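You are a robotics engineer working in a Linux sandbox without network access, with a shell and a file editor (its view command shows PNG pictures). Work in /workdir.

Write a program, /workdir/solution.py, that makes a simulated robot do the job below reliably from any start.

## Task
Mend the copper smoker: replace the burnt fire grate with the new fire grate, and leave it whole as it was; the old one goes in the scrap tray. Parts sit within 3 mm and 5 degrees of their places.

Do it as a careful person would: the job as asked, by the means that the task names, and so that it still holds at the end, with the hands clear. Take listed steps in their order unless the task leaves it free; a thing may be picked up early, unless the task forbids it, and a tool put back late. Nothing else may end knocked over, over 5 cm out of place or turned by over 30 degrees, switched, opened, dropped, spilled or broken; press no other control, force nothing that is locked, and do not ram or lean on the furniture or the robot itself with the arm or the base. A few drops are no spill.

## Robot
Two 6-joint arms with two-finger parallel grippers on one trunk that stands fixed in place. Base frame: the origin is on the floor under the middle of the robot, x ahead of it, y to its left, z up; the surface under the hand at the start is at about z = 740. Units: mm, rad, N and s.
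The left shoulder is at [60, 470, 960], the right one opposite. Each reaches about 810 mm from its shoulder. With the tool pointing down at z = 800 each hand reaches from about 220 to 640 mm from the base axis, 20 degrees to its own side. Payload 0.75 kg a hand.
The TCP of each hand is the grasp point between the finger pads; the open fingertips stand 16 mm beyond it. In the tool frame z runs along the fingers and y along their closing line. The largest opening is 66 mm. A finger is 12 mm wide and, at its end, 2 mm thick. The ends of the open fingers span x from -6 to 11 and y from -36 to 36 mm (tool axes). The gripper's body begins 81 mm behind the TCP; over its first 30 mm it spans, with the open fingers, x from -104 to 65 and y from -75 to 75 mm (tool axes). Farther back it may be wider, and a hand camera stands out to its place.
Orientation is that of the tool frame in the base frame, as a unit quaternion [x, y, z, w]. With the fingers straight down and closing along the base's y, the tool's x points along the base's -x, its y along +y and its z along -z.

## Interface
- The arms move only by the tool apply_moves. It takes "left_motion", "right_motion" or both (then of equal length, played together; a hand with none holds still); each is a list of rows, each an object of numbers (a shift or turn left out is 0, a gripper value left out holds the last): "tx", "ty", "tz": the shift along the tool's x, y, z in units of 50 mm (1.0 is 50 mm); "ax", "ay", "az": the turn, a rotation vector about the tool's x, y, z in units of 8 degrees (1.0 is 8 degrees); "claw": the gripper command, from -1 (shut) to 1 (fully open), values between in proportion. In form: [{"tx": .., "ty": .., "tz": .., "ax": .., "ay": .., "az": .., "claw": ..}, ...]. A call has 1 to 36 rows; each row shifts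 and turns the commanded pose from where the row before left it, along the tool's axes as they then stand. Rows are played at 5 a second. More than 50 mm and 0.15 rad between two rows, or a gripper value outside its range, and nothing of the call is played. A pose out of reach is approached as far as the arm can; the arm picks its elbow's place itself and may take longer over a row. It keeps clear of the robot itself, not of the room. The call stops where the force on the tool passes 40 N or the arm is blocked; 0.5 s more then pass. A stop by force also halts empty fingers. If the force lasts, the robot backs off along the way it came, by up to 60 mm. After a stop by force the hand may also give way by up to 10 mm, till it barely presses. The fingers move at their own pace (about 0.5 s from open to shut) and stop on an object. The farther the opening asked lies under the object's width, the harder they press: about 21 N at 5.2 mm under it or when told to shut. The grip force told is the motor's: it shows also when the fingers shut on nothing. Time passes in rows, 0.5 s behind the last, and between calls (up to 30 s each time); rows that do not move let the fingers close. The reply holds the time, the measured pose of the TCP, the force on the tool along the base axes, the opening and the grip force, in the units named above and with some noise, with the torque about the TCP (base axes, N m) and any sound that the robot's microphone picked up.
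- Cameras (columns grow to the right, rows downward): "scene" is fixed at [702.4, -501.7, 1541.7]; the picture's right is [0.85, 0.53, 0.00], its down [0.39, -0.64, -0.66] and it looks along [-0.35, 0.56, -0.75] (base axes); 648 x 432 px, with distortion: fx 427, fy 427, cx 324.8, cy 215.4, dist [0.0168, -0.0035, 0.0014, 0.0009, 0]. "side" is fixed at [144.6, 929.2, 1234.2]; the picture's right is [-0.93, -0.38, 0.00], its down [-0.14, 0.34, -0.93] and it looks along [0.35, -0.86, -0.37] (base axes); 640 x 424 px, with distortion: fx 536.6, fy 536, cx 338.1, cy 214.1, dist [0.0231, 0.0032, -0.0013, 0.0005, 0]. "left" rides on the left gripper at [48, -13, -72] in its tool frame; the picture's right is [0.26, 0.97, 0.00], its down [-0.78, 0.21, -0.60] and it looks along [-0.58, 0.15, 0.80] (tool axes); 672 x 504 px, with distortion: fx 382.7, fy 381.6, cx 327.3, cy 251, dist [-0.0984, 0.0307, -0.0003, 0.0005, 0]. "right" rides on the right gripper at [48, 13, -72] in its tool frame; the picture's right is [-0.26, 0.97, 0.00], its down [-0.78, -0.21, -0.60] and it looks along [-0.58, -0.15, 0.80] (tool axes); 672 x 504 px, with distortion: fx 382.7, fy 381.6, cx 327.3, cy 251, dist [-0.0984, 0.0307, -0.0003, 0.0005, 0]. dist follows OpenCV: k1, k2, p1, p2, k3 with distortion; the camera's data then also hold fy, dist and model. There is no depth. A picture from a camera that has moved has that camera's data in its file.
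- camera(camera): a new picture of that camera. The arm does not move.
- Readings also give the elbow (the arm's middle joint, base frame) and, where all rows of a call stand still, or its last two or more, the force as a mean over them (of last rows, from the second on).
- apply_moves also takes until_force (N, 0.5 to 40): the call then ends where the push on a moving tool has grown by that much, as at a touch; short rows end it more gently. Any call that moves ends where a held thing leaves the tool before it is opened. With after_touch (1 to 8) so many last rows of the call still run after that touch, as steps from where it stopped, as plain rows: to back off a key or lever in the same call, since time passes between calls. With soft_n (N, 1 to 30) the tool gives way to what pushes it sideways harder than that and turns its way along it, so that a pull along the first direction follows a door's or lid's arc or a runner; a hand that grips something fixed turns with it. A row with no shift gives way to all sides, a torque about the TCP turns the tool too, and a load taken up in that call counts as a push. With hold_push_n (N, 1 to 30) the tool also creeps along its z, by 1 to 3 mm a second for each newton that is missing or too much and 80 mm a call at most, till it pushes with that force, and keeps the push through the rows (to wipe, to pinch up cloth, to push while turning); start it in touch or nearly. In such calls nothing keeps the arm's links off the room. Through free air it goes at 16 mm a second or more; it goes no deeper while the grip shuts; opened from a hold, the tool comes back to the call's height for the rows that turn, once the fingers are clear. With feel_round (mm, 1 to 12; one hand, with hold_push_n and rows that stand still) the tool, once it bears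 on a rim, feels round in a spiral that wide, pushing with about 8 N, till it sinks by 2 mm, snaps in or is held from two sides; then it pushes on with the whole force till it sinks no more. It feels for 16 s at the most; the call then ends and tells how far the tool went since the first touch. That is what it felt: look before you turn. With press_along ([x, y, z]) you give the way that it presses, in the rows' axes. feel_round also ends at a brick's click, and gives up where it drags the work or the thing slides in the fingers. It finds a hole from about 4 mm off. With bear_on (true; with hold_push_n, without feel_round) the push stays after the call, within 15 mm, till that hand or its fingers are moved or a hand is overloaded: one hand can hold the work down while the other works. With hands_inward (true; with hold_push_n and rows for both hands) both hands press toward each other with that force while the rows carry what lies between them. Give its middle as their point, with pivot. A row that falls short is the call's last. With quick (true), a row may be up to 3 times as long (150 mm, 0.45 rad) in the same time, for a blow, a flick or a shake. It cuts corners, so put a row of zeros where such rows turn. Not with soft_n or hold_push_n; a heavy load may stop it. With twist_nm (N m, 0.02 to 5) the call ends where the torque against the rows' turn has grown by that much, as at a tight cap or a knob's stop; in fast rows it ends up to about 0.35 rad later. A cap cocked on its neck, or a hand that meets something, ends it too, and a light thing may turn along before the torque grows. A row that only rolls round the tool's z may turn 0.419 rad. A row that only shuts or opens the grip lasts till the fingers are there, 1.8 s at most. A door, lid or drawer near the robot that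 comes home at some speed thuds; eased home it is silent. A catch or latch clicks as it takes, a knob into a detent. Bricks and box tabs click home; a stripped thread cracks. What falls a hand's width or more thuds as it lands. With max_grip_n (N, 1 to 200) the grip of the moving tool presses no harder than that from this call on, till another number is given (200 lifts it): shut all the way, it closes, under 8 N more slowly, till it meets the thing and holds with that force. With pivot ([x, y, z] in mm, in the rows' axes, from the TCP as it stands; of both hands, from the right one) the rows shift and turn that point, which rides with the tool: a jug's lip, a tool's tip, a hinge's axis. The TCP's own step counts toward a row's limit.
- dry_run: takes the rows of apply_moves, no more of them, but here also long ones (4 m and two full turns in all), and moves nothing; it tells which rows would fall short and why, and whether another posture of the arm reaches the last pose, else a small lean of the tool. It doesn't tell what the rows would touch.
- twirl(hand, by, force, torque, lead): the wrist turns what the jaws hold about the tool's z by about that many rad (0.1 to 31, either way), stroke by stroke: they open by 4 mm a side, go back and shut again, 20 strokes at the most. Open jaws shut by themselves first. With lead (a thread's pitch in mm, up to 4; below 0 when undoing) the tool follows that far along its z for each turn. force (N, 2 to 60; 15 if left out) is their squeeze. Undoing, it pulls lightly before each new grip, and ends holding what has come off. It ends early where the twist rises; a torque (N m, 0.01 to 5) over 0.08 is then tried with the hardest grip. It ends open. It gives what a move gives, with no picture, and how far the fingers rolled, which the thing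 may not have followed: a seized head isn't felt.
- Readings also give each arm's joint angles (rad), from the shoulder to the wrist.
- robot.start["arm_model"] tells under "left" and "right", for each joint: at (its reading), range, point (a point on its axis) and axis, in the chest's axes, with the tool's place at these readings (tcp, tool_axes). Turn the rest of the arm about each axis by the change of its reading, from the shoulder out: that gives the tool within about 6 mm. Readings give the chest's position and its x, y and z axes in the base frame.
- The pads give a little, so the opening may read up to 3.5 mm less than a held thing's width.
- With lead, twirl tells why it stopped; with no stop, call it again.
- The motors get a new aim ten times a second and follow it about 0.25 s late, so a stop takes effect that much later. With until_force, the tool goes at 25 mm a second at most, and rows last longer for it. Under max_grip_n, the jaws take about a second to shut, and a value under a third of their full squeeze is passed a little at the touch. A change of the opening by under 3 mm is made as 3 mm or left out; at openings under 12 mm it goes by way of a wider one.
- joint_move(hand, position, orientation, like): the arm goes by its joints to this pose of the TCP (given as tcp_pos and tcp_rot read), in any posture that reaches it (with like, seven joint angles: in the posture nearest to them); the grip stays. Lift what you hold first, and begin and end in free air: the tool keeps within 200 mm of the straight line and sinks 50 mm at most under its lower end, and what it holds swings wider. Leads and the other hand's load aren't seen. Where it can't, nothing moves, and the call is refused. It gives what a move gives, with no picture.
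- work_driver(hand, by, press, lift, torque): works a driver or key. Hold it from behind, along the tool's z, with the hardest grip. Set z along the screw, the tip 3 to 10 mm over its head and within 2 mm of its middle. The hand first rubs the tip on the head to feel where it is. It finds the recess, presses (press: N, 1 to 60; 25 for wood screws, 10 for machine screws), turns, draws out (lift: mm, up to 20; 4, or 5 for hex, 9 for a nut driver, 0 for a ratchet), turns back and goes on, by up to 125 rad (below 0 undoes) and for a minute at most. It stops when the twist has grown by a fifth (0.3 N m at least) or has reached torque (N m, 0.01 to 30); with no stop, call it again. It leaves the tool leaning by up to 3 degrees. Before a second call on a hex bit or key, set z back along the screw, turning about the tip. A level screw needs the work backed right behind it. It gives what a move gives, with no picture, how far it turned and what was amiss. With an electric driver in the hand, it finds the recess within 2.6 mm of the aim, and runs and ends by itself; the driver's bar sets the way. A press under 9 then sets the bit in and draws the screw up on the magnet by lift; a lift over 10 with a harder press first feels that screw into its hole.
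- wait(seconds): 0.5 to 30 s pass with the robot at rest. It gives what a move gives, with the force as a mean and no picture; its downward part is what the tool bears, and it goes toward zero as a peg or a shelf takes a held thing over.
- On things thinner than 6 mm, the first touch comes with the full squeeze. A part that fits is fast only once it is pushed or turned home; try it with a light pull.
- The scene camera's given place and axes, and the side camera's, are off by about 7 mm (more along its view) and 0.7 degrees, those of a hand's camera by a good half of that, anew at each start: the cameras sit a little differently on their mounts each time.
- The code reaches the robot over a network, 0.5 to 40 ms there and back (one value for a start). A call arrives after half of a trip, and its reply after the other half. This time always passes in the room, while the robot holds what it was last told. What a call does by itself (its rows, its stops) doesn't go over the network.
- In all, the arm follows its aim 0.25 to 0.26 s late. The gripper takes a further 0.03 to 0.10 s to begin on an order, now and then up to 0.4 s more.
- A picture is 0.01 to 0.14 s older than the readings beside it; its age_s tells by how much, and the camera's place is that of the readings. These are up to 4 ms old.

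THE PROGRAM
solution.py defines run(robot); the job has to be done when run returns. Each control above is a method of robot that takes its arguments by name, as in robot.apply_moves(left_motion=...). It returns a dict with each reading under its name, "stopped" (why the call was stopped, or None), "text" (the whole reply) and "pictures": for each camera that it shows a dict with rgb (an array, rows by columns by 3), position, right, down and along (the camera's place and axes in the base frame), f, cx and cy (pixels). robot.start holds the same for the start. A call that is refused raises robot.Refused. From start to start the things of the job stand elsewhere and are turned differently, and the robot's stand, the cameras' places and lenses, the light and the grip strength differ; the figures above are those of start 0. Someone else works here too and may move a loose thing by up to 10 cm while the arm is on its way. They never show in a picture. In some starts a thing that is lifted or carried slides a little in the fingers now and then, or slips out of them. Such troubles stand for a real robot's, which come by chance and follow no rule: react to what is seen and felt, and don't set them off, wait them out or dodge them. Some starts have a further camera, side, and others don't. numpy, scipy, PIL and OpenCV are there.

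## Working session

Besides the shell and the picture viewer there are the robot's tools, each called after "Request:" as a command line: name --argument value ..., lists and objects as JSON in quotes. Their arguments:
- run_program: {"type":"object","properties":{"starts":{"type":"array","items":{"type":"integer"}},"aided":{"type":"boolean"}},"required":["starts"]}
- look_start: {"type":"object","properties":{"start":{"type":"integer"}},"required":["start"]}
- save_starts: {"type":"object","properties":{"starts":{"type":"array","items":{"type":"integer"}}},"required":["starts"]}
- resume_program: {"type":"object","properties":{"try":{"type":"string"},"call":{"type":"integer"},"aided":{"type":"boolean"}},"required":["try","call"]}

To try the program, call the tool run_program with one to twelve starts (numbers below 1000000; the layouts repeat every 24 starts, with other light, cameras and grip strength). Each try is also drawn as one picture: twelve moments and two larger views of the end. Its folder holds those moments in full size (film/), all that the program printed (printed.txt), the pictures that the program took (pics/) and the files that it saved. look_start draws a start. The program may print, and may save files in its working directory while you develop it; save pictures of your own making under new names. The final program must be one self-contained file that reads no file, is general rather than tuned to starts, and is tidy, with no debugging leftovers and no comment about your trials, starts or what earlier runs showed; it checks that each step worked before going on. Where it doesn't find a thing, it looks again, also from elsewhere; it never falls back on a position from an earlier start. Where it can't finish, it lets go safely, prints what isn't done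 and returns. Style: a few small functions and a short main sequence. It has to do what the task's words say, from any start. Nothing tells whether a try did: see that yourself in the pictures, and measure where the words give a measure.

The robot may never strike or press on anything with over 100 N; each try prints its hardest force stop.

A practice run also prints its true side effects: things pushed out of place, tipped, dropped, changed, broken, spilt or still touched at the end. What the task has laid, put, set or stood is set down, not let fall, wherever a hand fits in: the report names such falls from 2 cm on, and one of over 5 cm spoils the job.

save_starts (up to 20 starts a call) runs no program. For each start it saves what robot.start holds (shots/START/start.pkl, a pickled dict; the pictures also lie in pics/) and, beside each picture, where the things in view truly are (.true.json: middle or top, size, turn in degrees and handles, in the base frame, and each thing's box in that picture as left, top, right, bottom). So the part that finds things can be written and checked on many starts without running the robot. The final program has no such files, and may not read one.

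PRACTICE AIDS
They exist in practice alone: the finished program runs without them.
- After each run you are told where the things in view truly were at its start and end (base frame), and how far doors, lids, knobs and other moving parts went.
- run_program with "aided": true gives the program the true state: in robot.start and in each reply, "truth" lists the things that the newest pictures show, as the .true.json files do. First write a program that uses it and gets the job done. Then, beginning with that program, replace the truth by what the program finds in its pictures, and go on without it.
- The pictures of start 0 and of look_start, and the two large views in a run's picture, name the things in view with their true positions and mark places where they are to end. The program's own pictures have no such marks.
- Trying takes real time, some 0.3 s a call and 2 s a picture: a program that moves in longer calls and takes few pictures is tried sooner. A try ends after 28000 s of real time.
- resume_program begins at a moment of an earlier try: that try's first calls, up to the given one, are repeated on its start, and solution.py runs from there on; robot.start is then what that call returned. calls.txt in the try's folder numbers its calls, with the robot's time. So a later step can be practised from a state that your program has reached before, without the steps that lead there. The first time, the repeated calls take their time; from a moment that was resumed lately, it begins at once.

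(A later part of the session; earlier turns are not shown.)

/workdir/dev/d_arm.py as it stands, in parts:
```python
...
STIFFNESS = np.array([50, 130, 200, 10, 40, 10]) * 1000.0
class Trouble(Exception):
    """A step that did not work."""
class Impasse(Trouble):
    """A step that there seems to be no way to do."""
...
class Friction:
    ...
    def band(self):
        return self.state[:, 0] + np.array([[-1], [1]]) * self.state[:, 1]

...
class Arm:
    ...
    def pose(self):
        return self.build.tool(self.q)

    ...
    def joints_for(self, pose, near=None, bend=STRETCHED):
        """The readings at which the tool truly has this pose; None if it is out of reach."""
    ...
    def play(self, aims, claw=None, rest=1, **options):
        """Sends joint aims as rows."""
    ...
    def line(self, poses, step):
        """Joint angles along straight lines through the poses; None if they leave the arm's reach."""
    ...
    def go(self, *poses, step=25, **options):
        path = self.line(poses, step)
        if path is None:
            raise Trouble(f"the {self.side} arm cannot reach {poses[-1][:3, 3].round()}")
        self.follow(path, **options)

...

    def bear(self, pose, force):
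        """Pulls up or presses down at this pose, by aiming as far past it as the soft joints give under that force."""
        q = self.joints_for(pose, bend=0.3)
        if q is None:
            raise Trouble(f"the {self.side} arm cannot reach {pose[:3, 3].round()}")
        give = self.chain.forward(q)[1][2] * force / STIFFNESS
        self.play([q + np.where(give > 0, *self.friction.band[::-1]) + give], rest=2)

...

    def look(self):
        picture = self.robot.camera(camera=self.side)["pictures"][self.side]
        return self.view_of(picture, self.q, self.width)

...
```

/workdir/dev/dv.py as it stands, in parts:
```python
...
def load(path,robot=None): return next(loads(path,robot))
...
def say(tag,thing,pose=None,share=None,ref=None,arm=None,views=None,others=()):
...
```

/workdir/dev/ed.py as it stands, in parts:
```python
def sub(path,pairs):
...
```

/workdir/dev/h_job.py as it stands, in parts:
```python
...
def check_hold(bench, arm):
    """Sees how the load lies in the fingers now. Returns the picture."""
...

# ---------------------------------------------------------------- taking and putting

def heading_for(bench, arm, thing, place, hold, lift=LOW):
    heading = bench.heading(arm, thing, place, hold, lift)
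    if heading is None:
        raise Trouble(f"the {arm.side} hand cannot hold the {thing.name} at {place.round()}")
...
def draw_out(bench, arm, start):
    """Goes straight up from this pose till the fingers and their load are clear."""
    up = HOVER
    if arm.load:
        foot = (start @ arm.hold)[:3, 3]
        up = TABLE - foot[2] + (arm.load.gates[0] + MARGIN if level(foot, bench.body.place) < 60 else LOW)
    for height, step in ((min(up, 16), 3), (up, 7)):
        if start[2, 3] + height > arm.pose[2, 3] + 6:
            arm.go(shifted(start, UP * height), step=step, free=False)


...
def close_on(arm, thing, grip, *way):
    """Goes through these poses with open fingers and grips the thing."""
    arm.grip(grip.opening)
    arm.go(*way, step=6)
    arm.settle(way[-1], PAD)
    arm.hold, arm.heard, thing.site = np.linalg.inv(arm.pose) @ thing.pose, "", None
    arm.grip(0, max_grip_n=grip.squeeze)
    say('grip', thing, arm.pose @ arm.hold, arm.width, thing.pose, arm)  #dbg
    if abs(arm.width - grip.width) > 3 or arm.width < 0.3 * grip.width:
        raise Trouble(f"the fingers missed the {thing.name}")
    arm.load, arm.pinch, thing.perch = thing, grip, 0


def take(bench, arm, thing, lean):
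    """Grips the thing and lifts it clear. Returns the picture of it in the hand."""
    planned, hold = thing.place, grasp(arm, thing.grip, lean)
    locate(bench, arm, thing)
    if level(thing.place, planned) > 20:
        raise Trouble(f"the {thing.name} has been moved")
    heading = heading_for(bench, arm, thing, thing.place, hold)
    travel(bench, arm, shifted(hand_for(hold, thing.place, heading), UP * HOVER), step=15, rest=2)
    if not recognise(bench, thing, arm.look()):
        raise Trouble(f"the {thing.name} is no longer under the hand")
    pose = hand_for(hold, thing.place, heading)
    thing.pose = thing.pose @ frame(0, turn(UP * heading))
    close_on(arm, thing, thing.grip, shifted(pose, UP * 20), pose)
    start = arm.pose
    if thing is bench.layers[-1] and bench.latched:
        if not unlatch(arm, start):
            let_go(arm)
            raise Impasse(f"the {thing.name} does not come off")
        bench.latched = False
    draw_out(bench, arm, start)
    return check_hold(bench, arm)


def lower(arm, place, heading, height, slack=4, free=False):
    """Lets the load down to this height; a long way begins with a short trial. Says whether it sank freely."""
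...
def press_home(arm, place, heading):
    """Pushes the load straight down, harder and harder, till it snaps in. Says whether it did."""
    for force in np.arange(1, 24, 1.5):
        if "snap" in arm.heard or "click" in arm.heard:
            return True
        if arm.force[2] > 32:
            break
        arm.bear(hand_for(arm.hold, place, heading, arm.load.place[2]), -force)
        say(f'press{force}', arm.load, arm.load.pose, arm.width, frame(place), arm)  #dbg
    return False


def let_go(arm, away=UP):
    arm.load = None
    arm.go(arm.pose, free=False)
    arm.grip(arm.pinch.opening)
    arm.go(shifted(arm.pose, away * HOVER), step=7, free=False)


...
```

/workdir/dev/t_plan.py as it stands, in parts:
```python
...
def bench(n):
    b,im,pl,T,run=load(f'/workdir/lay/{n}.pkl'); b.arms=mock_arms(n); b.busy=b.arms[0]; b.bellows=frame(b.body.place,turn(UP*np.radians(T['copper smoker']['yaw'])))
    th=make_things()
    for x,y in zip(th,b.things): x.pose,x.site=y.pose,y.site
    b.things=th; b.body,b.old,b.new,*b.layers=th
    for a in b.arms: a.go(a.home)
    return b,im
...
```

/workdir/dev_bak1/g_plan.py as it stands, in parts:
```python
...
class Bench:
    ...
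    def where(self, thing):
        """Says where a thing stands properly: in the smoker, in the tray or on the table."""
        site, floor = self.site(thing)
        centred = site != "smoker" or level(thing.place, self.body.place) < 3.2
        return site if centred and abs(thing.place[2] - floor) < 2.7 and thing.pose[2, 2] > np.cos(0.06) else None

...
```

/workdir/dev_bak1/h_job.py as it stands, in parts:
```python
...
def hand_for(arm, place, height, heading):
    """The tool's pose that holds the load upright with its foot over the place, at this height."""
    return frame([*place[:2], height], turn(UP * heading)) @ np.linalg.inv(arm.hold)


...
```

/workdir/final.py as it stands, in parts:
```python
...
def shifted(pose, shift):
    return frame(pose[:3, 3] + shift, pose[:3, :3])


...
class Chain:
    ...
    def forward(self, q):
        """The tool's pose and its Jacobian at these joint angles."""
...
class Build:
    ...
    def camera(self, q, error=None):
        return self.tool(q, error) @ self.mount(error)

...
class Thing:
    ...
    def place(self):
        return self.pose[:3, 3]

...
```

Request:
run_program --starts '[83,90]' --aided true

```text
start 83: the program ran to its end; ended at 161 s after 67 calls; force stops 0; side effects: cs funnel is still touched; picture: runs/065_start83/film.png
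truly, at the start (base frame, mm): copper smoker middle [468.0, 89.0, 807.0], turned -23.0 degrees; new fire grate middle [460.0, -55.0, 810.0], turned -13.0 degrees; smoker funnel top middle [437.0, 102.0, 905.0], turned -23.0 degrees; scrap tray top [414.0, -223.0, 744.0], turned -75.0 degrees; scrap tray middle [414.0, -223.0, 757.0], turned -75.0 degrees
truly, at the end (base frame, mm): copper smoker middle [468.0, 89.0, 807.0], turned -23.0 degrees; new fire grate middle [460.0, -55.0, 810.0], turned -13.0 degrees; steel fire liner middle [437.0, 102.0, 820.0], turned -23.0 degrees; fuel cartridge middle [437.0, 102.0, 829.0], turned -23.0 degrees; spark screen middle [437.0, 102.0, 898.0], turned -23.0 degrees; smoker funnel top middle [437.0, 101.0, 981.0], turned -22.0 degrees; scrap tray top [414.0, -223.0, 744.0], turned -75.0 degrees; scrap tray middle [414.0, -223.0, 757.0], turned -75.0 degrees
53 [ 354.  -408.3 1091.5] F [10.4  3.4  4.9] w 66.0 None lag 
54 [ 421.2  111.4 1032.6] F [ 3.6 -1.8  5.4] w 66.0 None lag 
56 [436.3  94.7 989.2] F [-0.4  0.6  1.9] w 66.0 None lag 
CK 57 goal [435.3  94.6 959.3]
58 [436.4  94.5 989.1] F [-5.2  4.4 -0.1] w 45.9 None lag 
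59 [436.2  94.6 953.8] F [ 12.9 -13.2   4.1] w 45.9 None lag 
60 [435.9  94.9 954.3] F [ 10.1 -10.    0.3] w 45.9 None lag 
61 [435.3  94.3 960.7] F [ 14.7 -13.2   3.4] w 45.9 None lag 
62 [434.9  94.6 960.7] F [ 14.  -14.    1.7] w 24.1 None lag 
63 [434.9  94.6 960.8] F [-0.4  0.4 -0.7] w 24.1 None lag 
64 [434.9  94.7 962.2] F [-4.1  3.  -0.6] w 24.1 pop lag 
65 [435.1  95.2 975.2] F [-13.6  12.8  -7.4] w 24.1 None lag 
66 [ 434.2   94.3 1037. ] F [-15.6  15.4  -8.9] w 24.1 None lag

start 90: the program ran to its end; ended at 160 s after 66 calls; force stops 0; side effects: cs funnel is still touched; picture: runs/065_start90/film.png
truly, at the start (base frame, mm): copper smoker middle [444.0, 216.0, 807.0], turned -26.0 degrees; new fire grate middle [597.0, 40.0, 810.0], turned 45.0 degrees; smoker funnel top middle [413.0, 230.0, 905.0], turned -26.0 degrees; scrap tray top [411.0, -15.0, 744.0], turned -169.0 degrees; scrap tray middle [411.0, -15.0, 757.0], turned -169.0 degrees
truly, at the end (base frame, mm): copper smoker middle [444.0, 216.0, 807.0], turned -26.0 degrees; new fire grate middle [597.0, 40.0, 810.0], turned 45.0 degrees; steel fire liner middle [413.0, 231.0, 820.0], turned -26.0 degrees; fuel cartridge middle [413.0, 231.0, 829.0], turned -26.0 degrees; spark screen middle [413.0, 231.0, 898.0], turned -26.0 degrees; smoker funnel top middle [414.0, 230.0, 974.0], turned -26.0 degrees; scrap tray top [411.0, -15.0, 744.0], turned -169.0 degrees; scrap tray middle [411.0, -15.0, 757.0], turned -169.0 degrees; smoker leaflet middle [721.0, 345.0, 873.0], turned -109.0 degrees
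53 [ 351.  -407.7 1090.2] F [9.7 2.4 4.8] w 65.9 None lag 
54 [ 398.9  241.1 1038.4] F [ 7.5 -5.2  4.2] w 65.9 None lag 
56 [413.9 224.4 990.2] F [ 0.9 -0.7  3.6] w 65.9 None lag 
CK 57 goal [414.5 225.3 959.3]
58 [413.6 224.4 989.7] F [ 1.3 -0.1  4.1] w 46.1 None lag 
59 [415.1 225.3 960.1] F [ 2.3 -3.1  3.9] w 46.1 None lag 
60 [414.8 225.7 959.4] F [ 2.6 -2.2 11.1] w 24.5 None lag 
61 [414.7 225.7 959.6] F [-6.1  2.8 -7.8] w 24.5 None lag 
62 [414.7 226.2 959.8] F [-6.9  2.5 -9.5] w 24.5 None lag 
63 [414.8 226.2 961. ] F [-3.2  0.9 -2.7] w 24.5 pop lag 
64 [415.4 225.9 972.4] F [ 2.5 -1.7 -1.6] w 24.5 None lag 
65 [ 415.5  224.8 1028.1] F [-0.3  0.9 -8.7] w 24.5 None lag
```

```bash
cd /workdir && cat > solution.py <<'E'
def run(robot):
    s=robot.start
    print({k:s[k] for k in s if k.startswith('left') and 'joint' not in k and 'elbow' not in k or k in('heard','clock','stopped')})
    r=robot.camera(camera='scene')
    for t in r.get('truth') or []:
        if 'smoker' in t['name'] and 'leaf' not in t['name'] and 'centre' in t: print(t['name'],t['centre'],t['foot_top_z'],t['tilt'])
E
```

```text
(no output)
```

Request:
resume_program --try "064_start83" --call 65 --aided true

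```text
start 83: the program ran to its end; ended at 158 s after 1 calls; force stops 0; side effects: cs funnel is still touched; picture: runs/066_start83/film.png
truly, at the start (base frame, mm): copper smoker middle [468.0, 89.0, 807.0], turned -23.0 degrees; new fire grate middle [460.0, -55.0, 810.0], turned -13.0 degrees; smoker funnel top middle [437.0, 102.0, 905.0], turned -23.0 degrees; scrap tray top [414.0, -223.0, 744.0], turned -75.0 degrees; scrap tray middle [414.0, -223.0, 757.0], turned -75.0 degrees
truly, at the end (base frame, mm): copper smoker middle [468.0, 89.0, 807.0], turned -23.0 degrees; new fire grate middle [460.0, -55.0, 810.0], turned -13.0 degrees; smoker funnel top middle [437.0, 102.0, 905.0], turned -23.0 degrees; scrap tray top [414.0, -223.0, 744.0], turned -75.0 degrees; scrap tray middle [414.0, -223.0, 757.0], turned -75.0 degrees; dry lavender tin middle [740.0, -150.0, 790.0], turned -102.0 degrees
{'stopped': None, 'clock': 157.7, 'left_tcp_pos': [436.5, 100.6, 959.5], 'left_tcp_rot': [0.814, 0.581, -0.018, -0.002], 'left_ft_force': [-3.8, 2.5, -6.2], 'left_mean force': [-4.14, 3.66, -6.97], 'left_ft_torque': [-0.18, -0.23, 0.0], 'left_gripper_width': 24.1, 'left_grasp_force': 33.1, 'heard': 'pop'}
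copper smoker [468.0, 89.0, 807.0] [740.0, 875.0] 0
smoker funnel top [437.0, 102.0, 905.0] [848.0, 962.0] 0
```

Request:
resume_program --try "064_start83" --call 66 --aided true

```text
start 83: the program ran to its end; ended at 160 s after 1 calls; force stops 0; side effects: cs funnel is still touched; picture: runs/067_start83/film.png
truly, at the start (base frame, mm): copper smoker middle [468.0, 89.0, 807.0], turned -23.0 degrees; new fire grate middle [460.0, -55.0, 810.0], turned -13.0 degrees; smoker funnel top middle [437.0, 102.0, 905.0], turned -23.0 degrees; scrap tray top [414.0, -223.0, 744.0], turned -75.0 degrees; scrap tray middle [414.0, -223.0, 757.0], turned -75.0 degrees
truly, at the end (base frame, mm): copper smoker middle [463.0, 93.0, 810.0], turned -23.0 degrees; new fire grate middle [460.0, -55.0, 810.0], turned -13.0 degrees; fuel cartridge middle [433.0, 105.0, 832.0], turned -23.0 degrees; spark screen middle [434.0, 104.0, 901.0], turned -23.0 degrees; smoker funnel top middle [435.0, 104.0, 909.0], turned -23.0 degrees; scrap tray top [414.0, -223.0, 744.0], turned -75.0 degrees; scrap tray middle [414.0, -223.0, 757.0], turned -75.0 degrees; dry lavender tin middle [740.0, -150.0, 790.0], turned -102.0 degrees
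{'stopped': None, 'clock': 159.8, 'left_tcp_pos': [435.2, 101.6, 963.2], 'left_tcp_rot': [0.813, 0.581, -0.022, -0.014], 'left_ft_force': [-16.1, 14.0, -13.6], 'left_ft_torque': [-0.17, 0.04, 0.02], 'left_gripper_width': 24.1, 'left_grasp_force': 32.7, 'heard': 'snap'}
copper smoker [463.0, 93.0, 810.0] [740.0, 880.0] 2
smoker funnel top [435.0, 104.0, 909.0] [851.0, 967.0] 2
```

Request:
resume_program --try "064_start83" --call 64 --aided true

```text
start 83: the program ran to its end; ended at 157 s after 1 calls; force stops 0; side effects: cs funnel is still touched; picture: runs/068_start83/film.png
truly, at the start (base frame, mm): copper smoker middle [468.0, 89.0, 807.0], turned -23.0 degrees; new fire grate middle [460.0, -55.0, 810.0], turned -13.0 degrees; smoker funnel top middle [437.0, 102.0, 905.0], turned -23.0 degrees; scrap tray top [414.0, -223.0, 744.0], turned -75.0 degrees; scrap tray middle [414.0, -223.0, 757.0], turned -75.0 degrees
truly, at the end (base frame, mm): copper smoker middle [468.0, 89.0, 808.0], turned -23.0 degrees; new fire grate middle [460.0, -55.0, 810.0], turned -13.0 degrees; smoker funnel top middle [437.0, 102.0, 905.0], turned -23.0 degrees; scrap tray top [414.0, -223.0, 744.0], turned -75.0 degrees; scrap tray middle [414.0, -223.0, 757.0], turned -75.0 degrees; dry lavender tin middle [740.0, -150.0, 790.0], turned -102.0 degrees
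{'stopped': None, 'clock': 156.6, 'left_tcp_pos': [436.5, 100.6, 959.2], 'left_tcp_rot': [0.814, 0.581, -0.018, -0.002], 'left_ft_force': [-5.4, 5.0, 2.5], 'left_mean force': [-6.27, 6.49, 1.41], 'left_ft_torque': [0.02, 0.2, -0.02], 'left_gripper_width': 24.1, 'left_grasp_force': 33.1}
copper smoker [468.0, 89.0, 808.0] [740.0, 875.0] 0
smoker funnel top [437.0, 102.0, 905.0] [848.0, 962.0] 0
```

Request:
resume_program --try "064_start90" --call 65 --aided true

```text
start 90: the program ran to its end; ended at 157 s after 1 calls; force stops 0; side effects: cs funnel is still touched; picture: runs/069_start90/film.png
truly, at the start (base frame, mm): copper smoker middle [444.0, 216.0, 807.0], turned -26.0 degrees; new fire grate middle [597.0, 40.0, 810.0], turned 45.0 degrees; smoker funnel top middle [413.0, 230.0, 905.0], turned -26.0 degrees; scrap tray top [411.0, -15.0, 744.0], turned -169.0 degrees; scrap tray middle [411.0, -15.0, 757.0], turned -169.0 degrees
truly, at the end (base frame, mm): copper smoker middle [444.0, 216.0, 807.0], turned -26.0 degrees; new fire grate middle [597.0, 40.0, 810.0], turned 45.0 degrees; smoker funnel top middle [414.0, 230.0, 905.0], turned -26.0 degrees; scrap tray top [411.0, -15.0, 744.0], turned -169.0 degrees; scrap tray middle [411.0, -15.0, 757.0], turned -169.0 degrees; smoker leaflet middle [721.0, 345.0, 873.0], turned -109.0 degrees
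{'stopped': None, 'clock': 157.1, 'left_tcp_pos': [413.7, 228.3, 957.0], 'left_tcp_rot': [0.841, 0.54, 0.009, -0.007], 'left_ft_force': [1.8, -0.7, 0.8], 'left_mean force': [1.13, -0.98, -0.39], 'left_ft_torque': [-0.07, 0.03, 0.04], 'left_gripper_width': 24.5, 'left_grasp_force': 32.9, 'heard': 'pop'}
copper smoker [444.0, 216.0, 807.0] [740.0, 875.0] 0
smoker funnel top [414.0, 230.0, 905.0] [848.0, 963.0] 0
```

Request:
resume_program --try "064_start90" --call 66 --aided true

```text
start 90: the program ran to its end; ended at 159 s after 1 calls; force stops 0; side effects: cs funnel is still touched; picture: runs/070_start90/film.png
truly, at the start (base frame, mm): copper smoker middle [444.0, 216.0, 807.0], turned -26.0 degrees; new fire grate middle [597.0, 40.0, 810.0], turned 45.0 degrees; smoker funnel top middle [413.0, 230.0, 905.0], turned -26.0 degrees; scrap tray top [411.0, -15.0, 744.0], turned -169.0 degrees; scrap tray middle [411.0, -15.0, 757.0], turned -169.0 degrees
truly, at the end (base frame, mm): copper smoker middle [438.0, 219.0, 815.0], turned -26.0 degrees; new fire grate middle [597.0, 40.0, 810.0], turned 45.0 degrees; spark screen middle [410.0, 233.0, 907.0], turned -26.0 degrees; smoker funnel top middle [410.0, 233.0, 914.0], turned -26.0 degrees; scrap tray top [411.0, -15.0, 744.0], turned -169.0 degrees; scrap tray middle [411.0, -15.0, 757.0], turned -169.0 degrees; smoker leaflet middle [721.0, 345.0, 873.0], turned -109.0 degrees
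{'stopped': None, 'clock': 159.2, 'left_tcp_pos': [410.9, 230.2, 965.2], 'left_tcp_rot': [0.843, 0.538, 0.004, -0.019], 'left_ft_force': [-4.3, 4.2, -12.7], 'left_ft_torque': [-0.06, 0.06, 0.02], 'left_gripper_width': 24.5, 'left_grasp_force': 33.0, 'heard': 'snap'}
copper smoker [438.0, 219.0, 815.0] [745.0, 885.0] 2
smoker funnel top [410.0, 233.0, 914.0] [855.0, 972.0] 2
```

```bash
cd /workdir && grep -n "#dbg" dev/h_job.py | head -40; sed -n '/^def unlatch/,/^def close_on/p' dev/h_job.py; grep -h "pop" runs/062*/log.txt | head -30
```

```text
5:from dv import say  #dbg
6:import dv  #dbg
25:    say('rec', lead, pose, share, views=[view], others=bench.near(lead))  #dbg
29:        say('WIDE', lead, *far, views=[view], others=bench.near(lead))  #dbg
37:        say(' +', part, pose, share, views=[view], others=bench.near(part))  #dbg
66:    say(f'tray {tray_share(votes[0], bench.tray):.2f} of {tray_share(abs(votes[0]), bench.tray):.2f}', bench.old)  #dbg
73:    say(f'TRAY {tray_share(pooled(votes), bench.tray):.2f}', bench.old, tray, share, bench.tray)  #dbg
110:    for f in finds: say('hunt', thing, *f)  #dbg
132:    dv.dump((views, bench), f'stock{bench.searches}.pkl')  #dbg
140:            say(f'FOUND {thing.site}', thing, arm=arm)  #dbg
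147:    say('hold', thing, pose, share, view.tool @ arm.hold, arm, [view], bench.near(thing))  #dbg
201:            say(f'pull', arm.load, arm.pose, arm.width, start, arm)  #dbg
212:    say('grip', thing, arm.pose @ arm.hold, arm.width, thing.pose, arm)  #dbg
246:        say('low', arm.load, arm.load.pose, arm.width, frame([*place[:2], stop]), arm)  #dbg
260:        say(f'press{force}', arm.load, arm.load.pose, arm.width, frame(place), arm)  #dbg
298:    say(f'RAISE {arm.side} {hand[:3, 3].round()} {hand[:3, 2].round(2)} {grip is thing.grip}', thing)  #dbg
306:        say('lying', thing, pose, share, views=[view], others=bench.near(thing))  #dbg
323:        say(f'TRUTH {thing.site}', thing, arm=bench.busy)  #dbg
332:        say(f'TRUTH {thing.site}', thing, arm=bench.busy)  #dbg
394:    say(f'PLAN {arm.side} {np.degrees(lean):.0f} {place.round()}', thing)  #dbg
402:    say(f'TRUTH {thing.site}', thing, arm=arm)  #dbg
427:            say(f'FOUND {thing.site}', thing, arm=arm)  #dbg
440:            dv.step(bench)  #dbg
444:            say(f'MISHAP {trouble}', bench.body)  #dbg
def unlatch(arm, start):
    """Eases the top off its catch, gently at first, since the smoker is light. Says whether it came off."""
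    pulls = [partial(arm.bear, start, force) for force in [0.5, 1, 1.5, 2, 2.5, 3, -1] * 2]
    tugs = [partial(arm.go, shifted(start, UP * up), step=100, free=False, quick=True) for up in (20, 30, 30, 45)]
    back = partial(arm.go, shifted(start, -UP), step=4, free=False)
    for attempt in pulls + [move for tug in tugs for move in (tug, back)]:
        if "pop" not in arm.heard:
            attempt()
            say(f'pull', arm.load, arm.pose, arm.width, start, arm)  #dbg
    return "pop" in arm.heard


def close_on(arm, thing, grip, *way):
pull fun @341.2 120.9 958.0 d(0.7 -1.2 0.6) t(0.1 -0.4) 24.50 F(2.5 -3.4 -1.9) n62 pop
hold fun @339.9 126.1 921.0 d(-0.1 -0.8 -0.4) t(0.4 -0.0) 0.52 F(0.3 -0.3 -6.4) n65 pop
hold fun @341.6 388.7 786.1 d(0.2 -0.1 0.3) t(-0.3 0.1) 0.64 F(1.6 -0.3 4.8) n67 pop
low fun @339.9 387.2 776.8 d(-0.1 -0.8 0.4) t(-0.1 0.0) 24.50 F(1.5 0.2 4.0) n68 pop
low fun @340.3 388.9 747.4 d(0.3 0.9 -0.6) t(0.1 0.0) 24.50 F(0.1 0.0 3.6) n69 pop
low fun @340.8 388.7 740.8 d(0.8 0.7 0.8) t(0.1 -0.0) 24.50 F(0.9 1.1 9.2) n70 pop
TRUTH table fun F(9.5 -2.9 -1.0) n75 pop true None body None me 340.8 388.4 740.3
pull fun @415.4 96.3 958.1 d(1.1 0.4 2.6) t(0.2 0.2) 24.40 F(4.7 -5.3 -3.4) n69 pop
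hold fun @415.1 100.5 922.2 d(-2.4 0.4 -0.4) t(1.6 -0.8) 0.59 F(-13.9 12.2 -8.2) n72 pop
hold fun @372.6 356.7 783.7 d(0.1 -0.6 -0.4) t(0.0 0.4) 0.65 F(1.2 -0.9 3.1) n75 pop
low fun @373.5 356.5 775.1 d(1.5 0.5 1.3) t(-0.1 0.1) 24.40 F(0.9 -0.2 3.4) n76 pop
low fun @372.0 357.4 749.2 d(-0.0 1.4 1.2) t(-0.1 -0.1) 24.40 F(0.2 1.0 1.7) n77 pop
low fun @373.1 355.9 739.2 d(1.1 -0.1 -0.8) t(-0.1 0.1) 24.40 F(1.3 0.4 5.9) n78 pop
TRUTH table fun F(7.3 -3.3 -3.4) n83 pop true None body None me 373.2 355.8 738.1
pull fun @421.2 217.6 958.3 d(1.1 1.2 2.0) t(-0.4 0.1) 24.30 F(-4.7 2.6 -4.8) n69 pop
hold fun @417.7 219.8 918.6 d(-0.5 -0.4 -0.6) t(1.4 -0.5) 0.58 F(0.7 -0.5 -7.3) n72 pop
hold fun @421.1 485.9 786.2 d(0.0 -0.1 0.1) t(0.0 0.0) 0.61 F(0.5 -0.4 2.8) n75 pop
low fun @420.1 484.0 775.8 d(0.1 0.0 -0.5) t(0.2 0.1) 24.30 F(1.7 0.0 4.3) n76 pop
low fun @419.9 483.7 748.2 d(-0.1 -0.3 0.2) t(-0.1 0.1) 24.30 F(1.4 0.6 3.1) n77 pop
low fun @419.2 483.1 740.2 d(-0.8 -0.9 0.2) t(0.3 0.1) 24.30 F(1.4 0.3 4.4) n78 pop
TRUTH table fun F(9.9 0.7 -1.8) n83 pop true None body None me 419.0 483.0 738.3
grip fun @307.5 154.1 851.8 d(0.5 0.1 2.4) t(0.1 0.0) 24.30 F(-2.1 3.3 0.1) n62 pop
hold fun @307.0 154.9 920.0 d(-0.7 0.5 -1.0) t(0.7 -0.4) 0.63 F(-0.3 -0.7 -7.9) n65 pop
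hold fun @309.2 372.7 785.7 d(-0.0 -0.0 -0.6) t(0.1 0.1) 0.70 F(1.1 -2.3 3.8) n67 pop
low fun @308.1 372.9 775.4 d(0.1 0.9 -0.4) t(-0.2 0.2) 24.30 F(1.9 -0.5 4.6) n68 pop
low fun @307.7 372.8 748.1 d(-0.3 0.8 0.1) t(-0.1 0.2) 24.30 F(2.3 0.1 4.5) n69 pop
low fun @308.7 371.5 740.0 d(0.7 -0.5 -0.0) t(-0.0 0.1) 24.30 F(1.2 1.5 10.5) n70 pop
TRUTH table fun F(1.2 -0.5 -7.2) n75 pop true None body None me 309.0 371.9 740.1
pull fun @395.3 52.0 958.6 d(0.2 -0.3 2.5) t(0.1 -6.0) 24.60 F(-2.6 3.5 -3.9) n68 pop
hold fun @393.9 55.1 922.4 d(-1.8 -1.1 0.3) t(0.7 -0.2) 0.47 F(-13.4 16.1 -9.5) n71 pop
```

```bash
cd /workdir && for f in runs/0*/log.txt; do n=$(grep -c '^pull' $f); l=$(grep -m1 'pop' $f | sed -E 's/@[^ ]+ [^ ]+ [^ ]+ //'); [ -n "$l" ] && echo "$(echo $f | cut -d/ -f2) pulls=$n $l"; done | awk '!/^04[5-9]|^05|^06[01]/' | cut -c1-110
```

```text
014_start1 pulls=0 hold fun d(0.3 0.6 -0.0) t(0.6 -0.5) 0.63 F(0.8 -0.9 -7.3) n63 pop
015_start1 pulls=0 hold fun d(0.2 -0.3 -0.2) t(0.3 -0.1) 0.70 F(2.8 -1.4 -6.7) n63 pop
016_start24 pulls=0 hold fun d(0.1 -0.2 0.1) t(0.2 -0.2) 0.63 F(-1.2 1.0 -7.3) n70 pop
016_start26 pulls=0 hold fun d(-1.0 -1.0 -0.5) t(0.9 -0.9) 0.50 F(-1.8 0.0 -6.5) n67 pop
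016_start27 pulls=0 hold fun d(0.7 -0.1 0.2) t(0.5 -0.4) 0.69 F(-1.7 2.0 -6.9) n62 pop
016_start28 pulls=0 hold fun d(-7.0 5.8 0.3) t(5.1 -3.6) 0.60 F(-0.5 -0.2 -6.9) n65 pop
018_start24 pulls=0 hold fun d(1.0 -0.3 -0.1) t(-0.2 0.1) 0.62 F(-11.4 11.6 -6.7) n70 pop
018_start26 pulls=0 hold fun d(-0.1 -0.6 -0.1) t(0.2 -0.5) 0.47 F(-1.4 0.1 -7.5) n64 pop
018_start27 pulls=0 hold fun d(0.3 -0.4 0.7) t(0.3 -0.1) 0.61 F(-3.2 3.6 -7.8) n64 pop
018_start28 pulls=0 hold fun d(-8.9 6.2 -0.2) t(5.8 -4.3) 0.55 F(-0.2 -0.8 -8.1) n63 pop
018_start29 pulls=0 hold fun d(-0.3 -0.5 -0.5) t(0.8 -0.6) 0.58 F(-0.4 0.2 -7.4) n66 pop
018_start30 pulls=0 hold fun d(0.0 -0.2 -0.4) t(0.4 -0.4) 0.61 F(0.8 -0.8 -6.7) n66 pop
019_start28 pulls=0 hold fun d(0.5 -0.1 0.0) t(0.3 -0.2) 0.65 F(-0.1 -0.2 -7.6) n85 pop
020_start28 pulls=0 hold fun d(0.2 -0.4 -0.0) t(0.2 -0.4) 0.62 F(1.1 -0.8 -6.7) n70 pop
024_start24 pulls=2 pull1 fun d(0.8 -0.2 2.0) t(-0.2 0.0) 24.50 F(-5.6 4.1 -6.5) n64 pop
024_start27 pulls=7 pull-1 fun d(-0.0 1.1 1.2) t(-0.3 0.3) 24.30 F(6.1 -5.8 12.6) n69 pop
024_start28 pulls=2 pull1 fun d(-0.5 0.5 -0.1) t(-0.2 0.0) 23.80 F(3.1 -2.9 -4.9) n62 pop
024_start29 pulls=3 pull1.5 fun d(0.5 0.4 1.3) t(-0.1 0.2) 24.30 F(-3.1 3.9 -6.2) n63 pop
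024_start30 pulls=168 grip fun d(0.9 -0.6 1.9) t(-0.1 0.3) 24.20 F(1.6 0.3 -0.6) n64 pop
024_start31 pulls=2 pull1 fun d(0.7 -0.3 1.7) t(0.4 -0.3) 24.40 F(-2.6 1.2 -5.0) n63 pop
029_start40 pulls=2 pull fun d(0.1 0.8 2.3) t(-0.3 0.3) 24.40 F(-5.9 3.5 -6.9) n69 pop
029_start41 pulls=2 pull fun d(0.0 0.2 -0.0) t(-0.3 0.3) 24.00 F(-1.8 2.6 -5.0) n63 pop
029_start42 pulls=8 pull fun d(-0.2 1.7 3.3) t(-0.4 0.4) 24.50 F(-3.3 1.5 -3.7) n76 pop
029_start43 pulls=1 pull fun d(0.7 -0.7 1.5) t(0.2 -0.1) 24.10 F(-3.2 4.1 -4.1) n62 pop
029_start44 pulls=1 pull fun d(0.2 0.1 1.9) t(-0.0 0.0) 24.30 F(7.8 -10.6 0.4) n61 pop
029_start45 pulls=2 pull fun d(0.1 0.1 1.3) t(0.2 -0.2) 23.80 F(-1.4 0.4 -0.9) n66 pop
029_start46 pulls=1 pull fun d(0.7 -0.4 1.4) t(-0.0 0.2) 24.10 F(-2.1 3.2 0.4) n64 pop
029_start47 pulls=2 pull fun d(-0.3 0.5 2.0) t(3.3 -4.3) 24.20 F(-2.1 3.6 0.3) n70 pop
033_start48 pulls=0 grip fun d(0.2 0.1 0.5) t(-0.1 -0.2) 24.40 F(-0.1 1.4 -0.4) n61 pop
033_start49 pulls=15 pull fun d(-0.9 0.3 4.5) t(-0.8 0.1) 24.10 F(-5.6 3.0 -5.3) n79 pop
033_start50 pulls=5 pull fun d(0.8 0.0 1.1) t(-0.3 -0.4) 24.50 F(-1.1 1.1 0.2) n67 pop
033_start51 pulls=3 pull fun d(0.3 -0.6 1.7) t(0.3 -0.1) 24.40 F(-0.5 0.1 1.0) n65 pop
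033_start53 pulls=2 pull fun d(-0.1 0.1 1.3) t(-0.2 0.3) 24.40 F(-2.2 2.1 0.4) n64 pop
033_start54 pulls=2 pull fun d(-0.2 0.2 2.7) t(-0.2 0.0) 24.30 F(-4.1 3.0 -5.8) n63 pop
033_start55 pulls=0 grip fun d(0.8 -0.6 1.9) t(-0.1 0.3) 24.60 F(1.0 -1.4 -0.1) n61 pop
038_start52 pulls=2 pull fun d(-0.2 0.5 1.7) t(0.0 -0.0) 24.10 F(-2.6 2.5 -0.2) n66 pop
038_start56 pulls=4 pull fun d(-0.1 -0.6 2.2) t(0.1 -0.1) 24.30 F(-0.7 1.6 -4.7) n68 pop
038_start57 pulls=1 pull fun d(-0.0 0.5 0.1) t(-0.3 0.3) 24.30 F(-4.4 4.6 -7.0) n65 pop
038_start58 pulls=3 pull fun d(0.5 0.8 3.2) t(9.0 -7.9) 24.30 F(-10.6 7.8 -7.0) n65 pop
038_start59 pulls=0 grip fun d(-0.4 -0.1 2.1) t(-0.3 -0.0) 24.30 F(-0.3 -0.2 -5.8) n62 pop
038_start60 pulls=0 grip fun d(0.0 0.3 2.1) t(-0.1 0.0) 24.20 F(-2.3 2.3 -0.9) n62 pop
038_start61 pulls=3 pull fun d(0.4 0.7 0.2) t(-0.1 0.2) 24.30 F(-0.3 0.1 -5.3) n63 pop
038_start62 pulls=1 pull fun d(-1.1 0.6 1.2) t(-0.4 0.1) 24.20 F(-2.7 1.5 -3.5) n65 pop
062_start67 pulls=2 pull fun d(0.7 -1.2 0.6) t(0.1 -0.4) 24.50 F(2.5 -3.4 -1.9) n62 pop
062_start68 pulls=5 pull fun d(1.1 0.4 2.6) t(0.2 0.2) 24.40 F(4.7 -5.3 -3.4) n69 pop
062_start69 pulls=8 pull fun d(1.1 1.2 2.0) t(-0.4 0.1) 24.30 F(-4.7 2.6 -4.8) n69 pop
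062_start70 pulls=0 grip fun d(0.5 0.1 2.4) t(0.1 0.0) 24.30 F(-2.1 3.3 0.1) n62 pop
062_start71 pulls=4 pull fun d(0.2 -0.3 2.5) t(0.1 -6.0) 24.60 F(-2.6 3.5 -3.9) n68 pop
062_start72 pulls=1 pull fun d(0.2 0.1 0.5) t(0.3 -0.2) 24.50 F(-4.3 3.1 1.8) n62 pop
062_start73 pulls=3 pull fun d(0.7 0.9 1.8) t(0.1 0.2) 24.80 F(-2.9 2.0 -5.9) n64 pop
062_start74 pulls=5 pull fun d(0.4 -2.7 2.4) t(0.0 -0.5) 24.30 F(-3.1 2.4 -5.7) n66 pop
065_start83 pulls=2 pull fun d(-0.0 0.1 1.5) t(-0.0 -0.4) 24.10 F(-4.1 3.0 -0.6) n64 pop
065_start90 pulls=3 pull fun d(-0.0 0.5 1.6) t(-0.1 0.1) 24.50 F(-3.2 0.9 -2.7) n63 pop
```

```bash
cd /workdir && cat > solution.py <<'E'
def show(robot,tag,r):
    c=robot.camera(camera='scene'); t={x['name']:x for x in c.get('truth') or [] if 'centre' in x}
    print(tag,r['left_tcp_pos'],r['left_ft_force'],r.get('heard'),c.get('heard'),[(t[k]['foot_top_z'][0],t[k]['tilt']) for k in ('copper smoker','smoker funnel top')])
def run(robot):
    show(robot,'wait',robot.wait(seconds=4))
    for k in range(3): show(robot,'down.5',robot.apply_moves(left_motion=[{'tz':0.01},{}]))
    for k in range(6): show(robot,'down1',robot.apply_moves(left_motion=[{'tz':0.02},{}]))
E
```

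```text
(no output)
```

Request:
resume_program --try "064_start83" --call 65 --aided true

```text
start 83: the program ran to its end; ended at 171 s after 20 calls; force stops 0; side effects: cs funnel is still touched; picture: runs/071_start83/film.png
truly, at the start (base frame, mm): copper smoker middle [468.0, 89.0, 807.0], turned -23.0 degrees; new fire grate middle [460.0, -55.0, 810.0], turned -13.0 degrees; smoker funnel top middle [437.0, 102.0, 905.0], turned -23.0 degrees; scrap tray top [414.0, -223.0, 744.0], turned -75.0 degrees; scrap tray middle [414.0, -223.0, 757.0], turned -75.0 degrees
truly, at the end (base frame, mm): copper smoker middle [467.0, 89.0, 807.0], turned -23.0 degrees; new fire grate middle [460.0, -55.0, 810.0], turned -13.0 degrees; fuel cartridge middle [436.0, 102.0, 829.0], turned -23.0 degrees; spark screen middle [436.0, 102.0, 898.0], turned -23.0 degrees; smoker funnel top middle [436.0, 102.0, 905.0], turned -23.0 degrees; scrap tray top [414.0, -223.0, 744.0], turned -75.0 degrees; scrap tray middle [414.0, -223.0, 757.0], turned -75.0 degrees; dry lavender tin middle [740.0, -150.0, 790.0], turned -102.0 degrees
wait [436.4, 100.6, 959.9] [-2.4, 2.1, -8.3] snap None [(740.0, 0), (849.0, 0)]
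down.5 [436.4, 100.6, 959.9] [-0.5, 0.3, -7.3] None None [(740.0, 0), (849.0, 0)]
down.5 [436.5, 100.6, 959.9] [0.1, -0.4, -7.0] None None [(740.0, 0), (849.0, 0)]
down.5 [436.5, 100.6, 959.9] [3.2, -3.7, -3.0] None None [(740.0, 0), (849.0, 0)]
down1 [436.4, 100.6, 959.7] [6.8, -6.7, -1.8] None None [(740.0, 0), (848.0, 0)]
down1 [436.4, 100.7, 959.4] [9.9, -8.8, 2.8] None None [(740.0, 0), (848.0, 0)]
down1 [436.3, 100.7, 959.3] [10.6, -10.9, 6.6] None None [(740.0, 0), (848.0, 0)]
down1 [436.2, 100.8, 959.2] [11.6, -10.5, 7.2] None None [(740.0, 0), (848.0, 0)]
down1 [436.1, 100.8, 959.2] [9.8, -9.8, 6.1] None None [(740.0, 0), (848.0, 0)]
down1 [436.0, 100.9, 959.2] [10.8, -11.1, 6.2] None None [(740.0, 0), (848.0, 0)]
```

```bash
cd /workdir && cat > solution.py <<'E'
def run(robot):
    for k in range(8):
        r=robot.wait(seconds=0.5); print(r['clock'],r['left_tcp_pos'],r.get('heard'))
        if r.get('heard'): break
    for k in range(14):
        r=robot.apply_moves(left_motion=[{'tz':-0.02},{},{}])
        c=robot.camera(camera='scene'); t={x['name']:x for x in c.get('truth') or [] if 'centre' in x}
        print(r['clock'],r['left_tcp_pos'],r['left_ft_force'],r.get('heard'),c.get('heard'),[(t[k]['foot_top_z'][0],t[k]['tilt']) for k in ('copper smoker','smoker funnel top')])
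E
```

```text
(no output)
```

Request:
resume_program --try "064_start83" --call 65 --aided true

```text
start 83: the program ran to its end; ended at 175 s after 29 calls; force stops 0; side effects: cs funnel is still touched; picture: runs/072_start83/film.png
truly, at the start (base frame, mm): copper smoker middle [468.0, 89.0, 807.0], turned -23.0 degrees; new fire grate middle [460.0, -55.0, 810.0], turned -13.0 degrees; smoker funnel top middle [437.0, 102.0, 905.0], turned -23.0 degrees; scrap tray top [414.0, -223.0, 744.0], turned -75.0 degrees; scrap tray middle [414.0, -223.0, 757.0], turned -75.0 degrees
truly, at the end (base frame, mm): copper smoker middle [466.0, 91.0, 820.0], turned -22.0 degrees; new fire grate middle [460.0, -55.0, 810.0], turned -13.0 degrees; fuel cartridge middle [435.0, 104.0, 842.0], turned -22.0 degrees; spark screen middle [436.0, 103.0, 911.0], turned -22.0 degrees; smoker funnel top middle [436.0, 103.0, 918.0], turned -22.0 degrees; scrap tray top [414.0, -223.0, 744.0], turned -75.0 degrees; scrap tray middle [414.0, -223.0, 757.0], turned -75.0 degrees; dry lavender tin middle [740.0, -150.0, 790.0], turned -102.0 degrees
158.7 [436.4, 100.5, 959.8] snap
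159.8 [436.3, 100.7, 959.9] [-4.7, 4.4, -10.3] None None [(740.0, 0), (849.0, 0)]
161.0 [435.8, 100.7, 960.5] [-5.5, 5.7, -10.7] None None [(740.0, 0), (849.0, 0)]
162.1 [435.5, 101.2, 960.7] [-8.2, 6.7, -12.8] None None [(740.0, 0), (849.0, 0)]
163.2 [435.3, 101.6, 961.8] [-11.1, 10.2, -13.2] None None [(740.0, 1), (850.0, 1)]
164.4 [435.1, 101.8, 962.3] [-10.4, 10.3, -13.1] None None [(741.0, 1), (850.0, 1)]
165.5 [435.4, 101.8, 962.6] [-8.9, 9.0, -12.2] None None [(741.0, 1), (850.0, 1)]
166.7 [435.2, 102.0, 963.8] [-9.0, 9.2, -13.7] None None [(742.0, 1), (852.0, 1)]
167.8 [435.2, 102.1, 964.8] [-9.9, 9.4, -13.5] None None [(743.0, 1), (853.0, 1)]
168.9 [435.3, 102.0, 965.1] [-9.4, 7.4, -13.4] None None [(743.0, 1), (853.0, 1)]
170.1 [435.5, 102.0, 966.1] [-10.1, 8.8, -13.5] None None [(744.0, 1), (854.0, 1)]
171.2 [435.5, 102.0, 967.4] [-10.6, 9.8, -13.0] None None [(746.0, 1), (855.0, 1)]
172.3 [435.8, 101.9, 969.3] [-11.1, 8.7, -13.3] None None [(748.0, 1), (857.0, 1)]
173.5 [436.1, 101.9, 970.7] [-10.6, 10.3, -14.1] None None [(749.0, 1), (859.0, 1)]
174.6 [436.0, 101.8, 972.7] [-11.6, 11.8, -13.7] None None [(751.0, 1), (861.0, 1)]
```

Request:
resume_program --try "064_start90" --call 65 --aided true

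```text
start 90: the program ran to its end; ended at 174 s after 29 calls; force stops 0; side effects: cs funnel is still touched; picture: runs/073_start90/film.png
truly, at the start (base frame, mm): copper smoker middle [444.0, 216.0, 807.0], turned -26.0 degrees; new fire grate middle [597.0, 40.0, 810.0], turned 45.0 degrees; smoker funnel top middle [413.0, 230.0, 905.0], turned -26.0 degrees; scrap tray top [411.0, -15.0, 744.0], turned -169.0 degrees; scrap tray middle [411.0, -15.0, 757.0], turned -169.0 degrees
truly, at the end (base frame, mm): copper smoker middle [438.0, 220.0, 813.0], turned -26.0 degrees; new fire grate middle [597.0, 40.0, 810.0], turned 45.0 degrees; spark screen middle [410.0, 233.0, 904.0], turned -26.0 degrees; smoker funnel top middle [410.0, 233.0, 911.0], turned -26.0 degrees; scrap tray top [411.0, -15.0, 744.0], turned -169.0 degrees; scrap tray middle [411.0, -15.0, 757.0], turned -169.0 degrees; smoker leaflet middle [721.0, 345.0, 873.0], turned -109.0 degrees
158.1 [413.7, 228.3, 957.1] snap
159.2 [413.6, 228.4, 957.2] [-0.9, 0.3, -3.5] None None [(740.0, 0), (848.0, 0)]
160.4 [413.3, 229.5, 957.3] [-3.3, 1.7, -4.0] None None [(740.0, 0), (848.0, 0)]
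161.5 [412.8, 229.9, 957.6] [-5.7, 3.0, -5.5] None None [(739.0, 1), (848.0, 1)]
162.6 [412.8, 229.9, 957.8] [-3.8, 2.8, -4.9] None None [(740.0, 1), (849.0, 1)]
163.7 [412.4, 230.3, 958.0] [-3.7, 2.6, -5.4] None None [(739.0, 1), (849.0, 1)]
164.8 [412.2, 230.3, 958.7] [-6.6, 4.8, -11.3] None None [(740.0, 1), (850.0, 1)]
166.0 [411.9, 230.5, 959.2] [-7.1, 4.6, -12.3] None None [(740.0, 1), (850.0, 1)]
167.1 [412.0, 230.4, 959.5] [-4.9, 3.9, -12.3] None None [(741.0, 1), (850.0, 1)]
168.2 [411.8, 230.2, 960.7] [-7.4, 4.1, -12.7] None None [(742.0, 1), (851.0, 1)]
169.3 [411.6, 230.4, 961.1] [-4.8, 3.7, -13.2] None None [(742.0, 1), (852.0, 1)]
170.4 [412.0, 230.5, 961.5] [-3.9, 3.0, -12.9] None None [(742.0, 1), (852.0, 1)]
171.6 [412.1, 230.4, 961.8] [-1.4, 1.4, -11.5] None None [(743.0, 1), (852.0, 1)]
172.7 [411.6, 230.6, 962.2] [-2.9, 1.6, -12.0] None None [(743.0, 1), (853.0, 1)]
173.8 [411.5, 230.6, 962.6] [-5.5, 3.4, -13.0] None None [(743.0, 2), (853.0, 2)]
```

```bash
cd /workdir
cat dev/ed.py; cat > /tmp/e.py <<'E'
from ed import sub
sub('/workdir/dev/d_arm.py',[
(('    def bear(self, pose, force):','    def look(self):'),'''    def strain(self, pose, force):
        """The aim that pulls up or presses down at this pose: as far past it as the soft joints give under that force."""
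        q = self.joints_for(pose, bend=0.3)
        if q is None:
            raise Trouble(f"the {self.side} arm cannot reach {pose[:3, 3].round()}")
        give = self.chain.forward(q)[1][2] * force / STIFFNESS
        return q + np.where(give > 0, *self.friction.band[::-1]) + give

    def grip(self, width, then=(), **options):
        """Sets the fingers, and goes on to these aims without a pause."""
        self.play([self.aim, *then], claw=np.clip(width / 33 - 1, -1, 1), rest=3, **options)

''')])
sub('/workdir/dev/h_job.py',[
(('def unlatch(arm, start):','def close_on('),'''def latched(arm):
    """Whether the top's catch holds, by what was heard since the hand took it from its seat."""
    return arm.heard.rfind("pop") <= arm.heard.rfind("snap")


def unlatch(bench, arm, start):
    """Plucks the top off its catch, gently at first, since the smoker is light.

    The catch takes again if the top lingers on its seat, so every try ends pulling."""
    for up in PLUCKS[1:]:
        if latched(arm):
            down = np.append(np.arange(arm.pose[2, 3] - start[2, 3], 3, -4)[1:], [3, 3])
            aims = [arm.strain(shifted(start, UP * height), -0.1) for height in down]
            arm.play([*aims, arm.strain(shifted(start, UP * up), 1)], quick=True)
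            say(f'pull{up}', arm.load, arm.pose, arm.width, start, arm)  #dbg
    if not latched(arm):
        draw_out(bench, arm, start)
    if latched(arm):
        arm.go(start, step=4, free=False)
        let_go(arm)
        raise Impasse("the funnel top does not come off")
    bench.latched = False


'''),
('def close_on(arm, thing, grip, *way):\n    """Goes through these poses with open fingers and grips the thing."""',
 'def close_on(arm, thing, grip, *way, pluck=False):\n    """Goes through these poses with open fingers and grips the thing; with `pluck` it pulls at once."""'),
('    arm.grip(0, max_grip_n=grip.squeeze)\n','    arm.grip(0, [arm.strain(shifted(way[-1], UP * PLUCKS[0]), 1)] if pluck else [], max_grip_n=grip.squeeze)\n'),
(('    close_on(arm, thing, thing.grip, shifted(pose, UP * 20), pose)','    return check_hold(bench, arm)\n\n\ndef lower'),'''    caught = thing is bench.layers[-1] and bench.latched
    close_on(arm, thing, thing.grip, shifted(pose, UP * 20), pose, pluck=caught)
    unlatch(bench, arm, pose) if caught else draw_out(bench, arm, arm.pose)
'''),
('        arm.bear(hand_for(arm.hold, place, heading, arm.load.place[2]), -force)','        arm.play([arm.strain(hand_for(arm.hold, place, heading, arm.load.place[2]), -force)], rest=2)'),
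('# ---------------------------------------------------------------- taking and putting\n','# ---------------------------------------------------------------- taking and putting\n\nPLUCKS = (6, 8, 8, 11, 11, 15, 20, 30, 30, 45)\n\n'),
('''    for height, step in ((min(up, 16), 3), (up, 7)):''','''    while up > 0 and arm.line([shifted(start, UP * up)], 25) is None:
        up -= 3
    for height, step in ((min(up, 16), 3), (up, 7)):'''),
])
E
./py /tmp/e.py; grep -n "\.bear\|partial" dev/[a-i]_*.py; sed -n '/^def draw_out/,/^def lower/p' dev/h_job.py
```

```text
def sub(path,pairs):
    s=open(path).read()
    for a,b in pairs:
        if isinstance(a,tuple):
            i=s.index(a[0]); j=s.index(a[1],i) if a[1] else len(s); s=s[:i]+b+s[j:]
        else:
            assert a in s,(path,a); s=s.replace(a,b)
    open(path,'w').write(s)
dev/d_arm.py:112:        return self.joints_for(pose, np.array([-self.sign * self.bearing(pose[:3, 3]), 0.4, 1.4, 0, 1.2, 0]))
dev/g_plan.py:134:            turns.insert(0, (heading_of(self.bellows) - arm.bearing(place)) % np.pi - np.pi / 2)
dev/g_plan.py:135:        for heading in arm.bearing(place) + np.array(turns):
dev/h_job.py:4:from functools import partial
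dev/h_job.py:59:    heading = arm.bearing(point)
dev/h_job.py:314:    for move, up in ((partial(travel, bench, arm), STAND_OFF), (arm.go, 0)):
def draw_out(bench, arm, start):
    """Goes straight up from this pose till the fingers and their load are clear."""
    up = HOVER
    if arm.load:
        foot = (start @ arm.hold)[:3, 3]
        up = TABLE - foot[2] + (arm.load.gates[0] + MARGIN if level(foot, bench.body.place) < 60 else LOW)
    while up > 0 and arm.line([shifted(start, UP * up)], 25) is None:
        up -= 3
    for height, step in ((min(up, 16), 3), (up, 7)):
        if start[2, 3] + height > arm.pose[2, 3] + 6:
            arm.go(shifted(start, UP * height), step=step, free=False)


def latched(arm):
    """Whether the top's catch holds, by what was heard since the hand took it from its seat."""
    return arm.heard.rfind("pop") <= arm.heard.rfind("snap")


def unlatch(bench, arm, start):
    """Plucks the top off its catch, gently at first, since the smoker is light.

    The catch takes again if the top lingers on its seat, so every try ends pulling."""
    for up in PLUCKS[1:]:
        if latched(arm):
            down = np.append(np.arange(arm.pose[2, 3] - start[2, 3], 3, -4)[1:], [3, 3])
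            aims = [arm.strain(shifted(start, UP * height), -0.1) for height in down]
            arm.play([*aims, arm.strain(shifted(start, UP * up), 1)], quick=True)
            say(f'pull{up}', arm.load, arm.pose, arm.width, start, arm)  #dbg
    if not latched(arm):
        draw_out(bench, arm, start)
    if latched(arm):
        arm.go(start, step=4, free=False)
        let_go(arm)
        raise Impasse("the funnel top does not come off")
    bench.latched = False


def close_on(arm, thing, grip, *way, pluck=False):
    """Goes through these poses with open fingers and grips the thing; with `pluck` it pulls at once."""
    arm.grip(grip.opening)
    arm.go(*way, step=6)
    arm.settle(way[-1], PAD)
    arm.hold, arm.heard, thing.site = np.linalg.inv(arm.pose) @ thing.pose, "", None
    arm.grip(0, [arm.strain(shifted(way[-1], UP * PLUCKS[0]), 1)] if pluck else [], max_grip_n=grip.squeeze)
    say('grip', thing, arm.pose @ arm.hold, arm.width, thing.pose, arm)  #dbg
    if abs(arm.width - grip.width) > 3 or arm.width < 0.3 * grip.width:
        raise Trouble(f"the fingers missed the {thing.name}")
    arm.load, arm.pinch, thing.perch = thing, grip, 0


def take(bench, arm, thing, lean):
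    """Grips the thing and lifts it clear. Returns the picture of it in the hand."""
    planned, hold = thing.place, grasp(arm, thing.grip, lean)
    locate(bench, arm, thing)
    if level(thing.place, planned) > 20:
        raise Trouble(f"the {thing.name} has been moved")
    heading = heading_for(bench, arm, thing, thing.place, hold)
    travel(bench, arm, shifted(hand_for(hold, thing.place, heading), UP * HOVER), step=15, rest=2)
    if not recognise(bench, thing, arm.look()):
        raise Trouble(f"the {thing.name} is no longer under the hand")
    pose = hand_for(hold, thing.place, heading)
    thing.pose = thing.pose @ frame(0, turn(UP * heading))
    caught = thing is bench.layers[-1] and bench.latched
    close_on(arm, thing, thing.grip, shifted(pose, UP * 20), pose, pluck=caught)
    unlatch(bench, arm, pose) if caught else draw_out(bench, arm, arm.pose)
    return check_hold(bench, arm)


def lower(arm, place, heading, height, slack=4, free=False):
```

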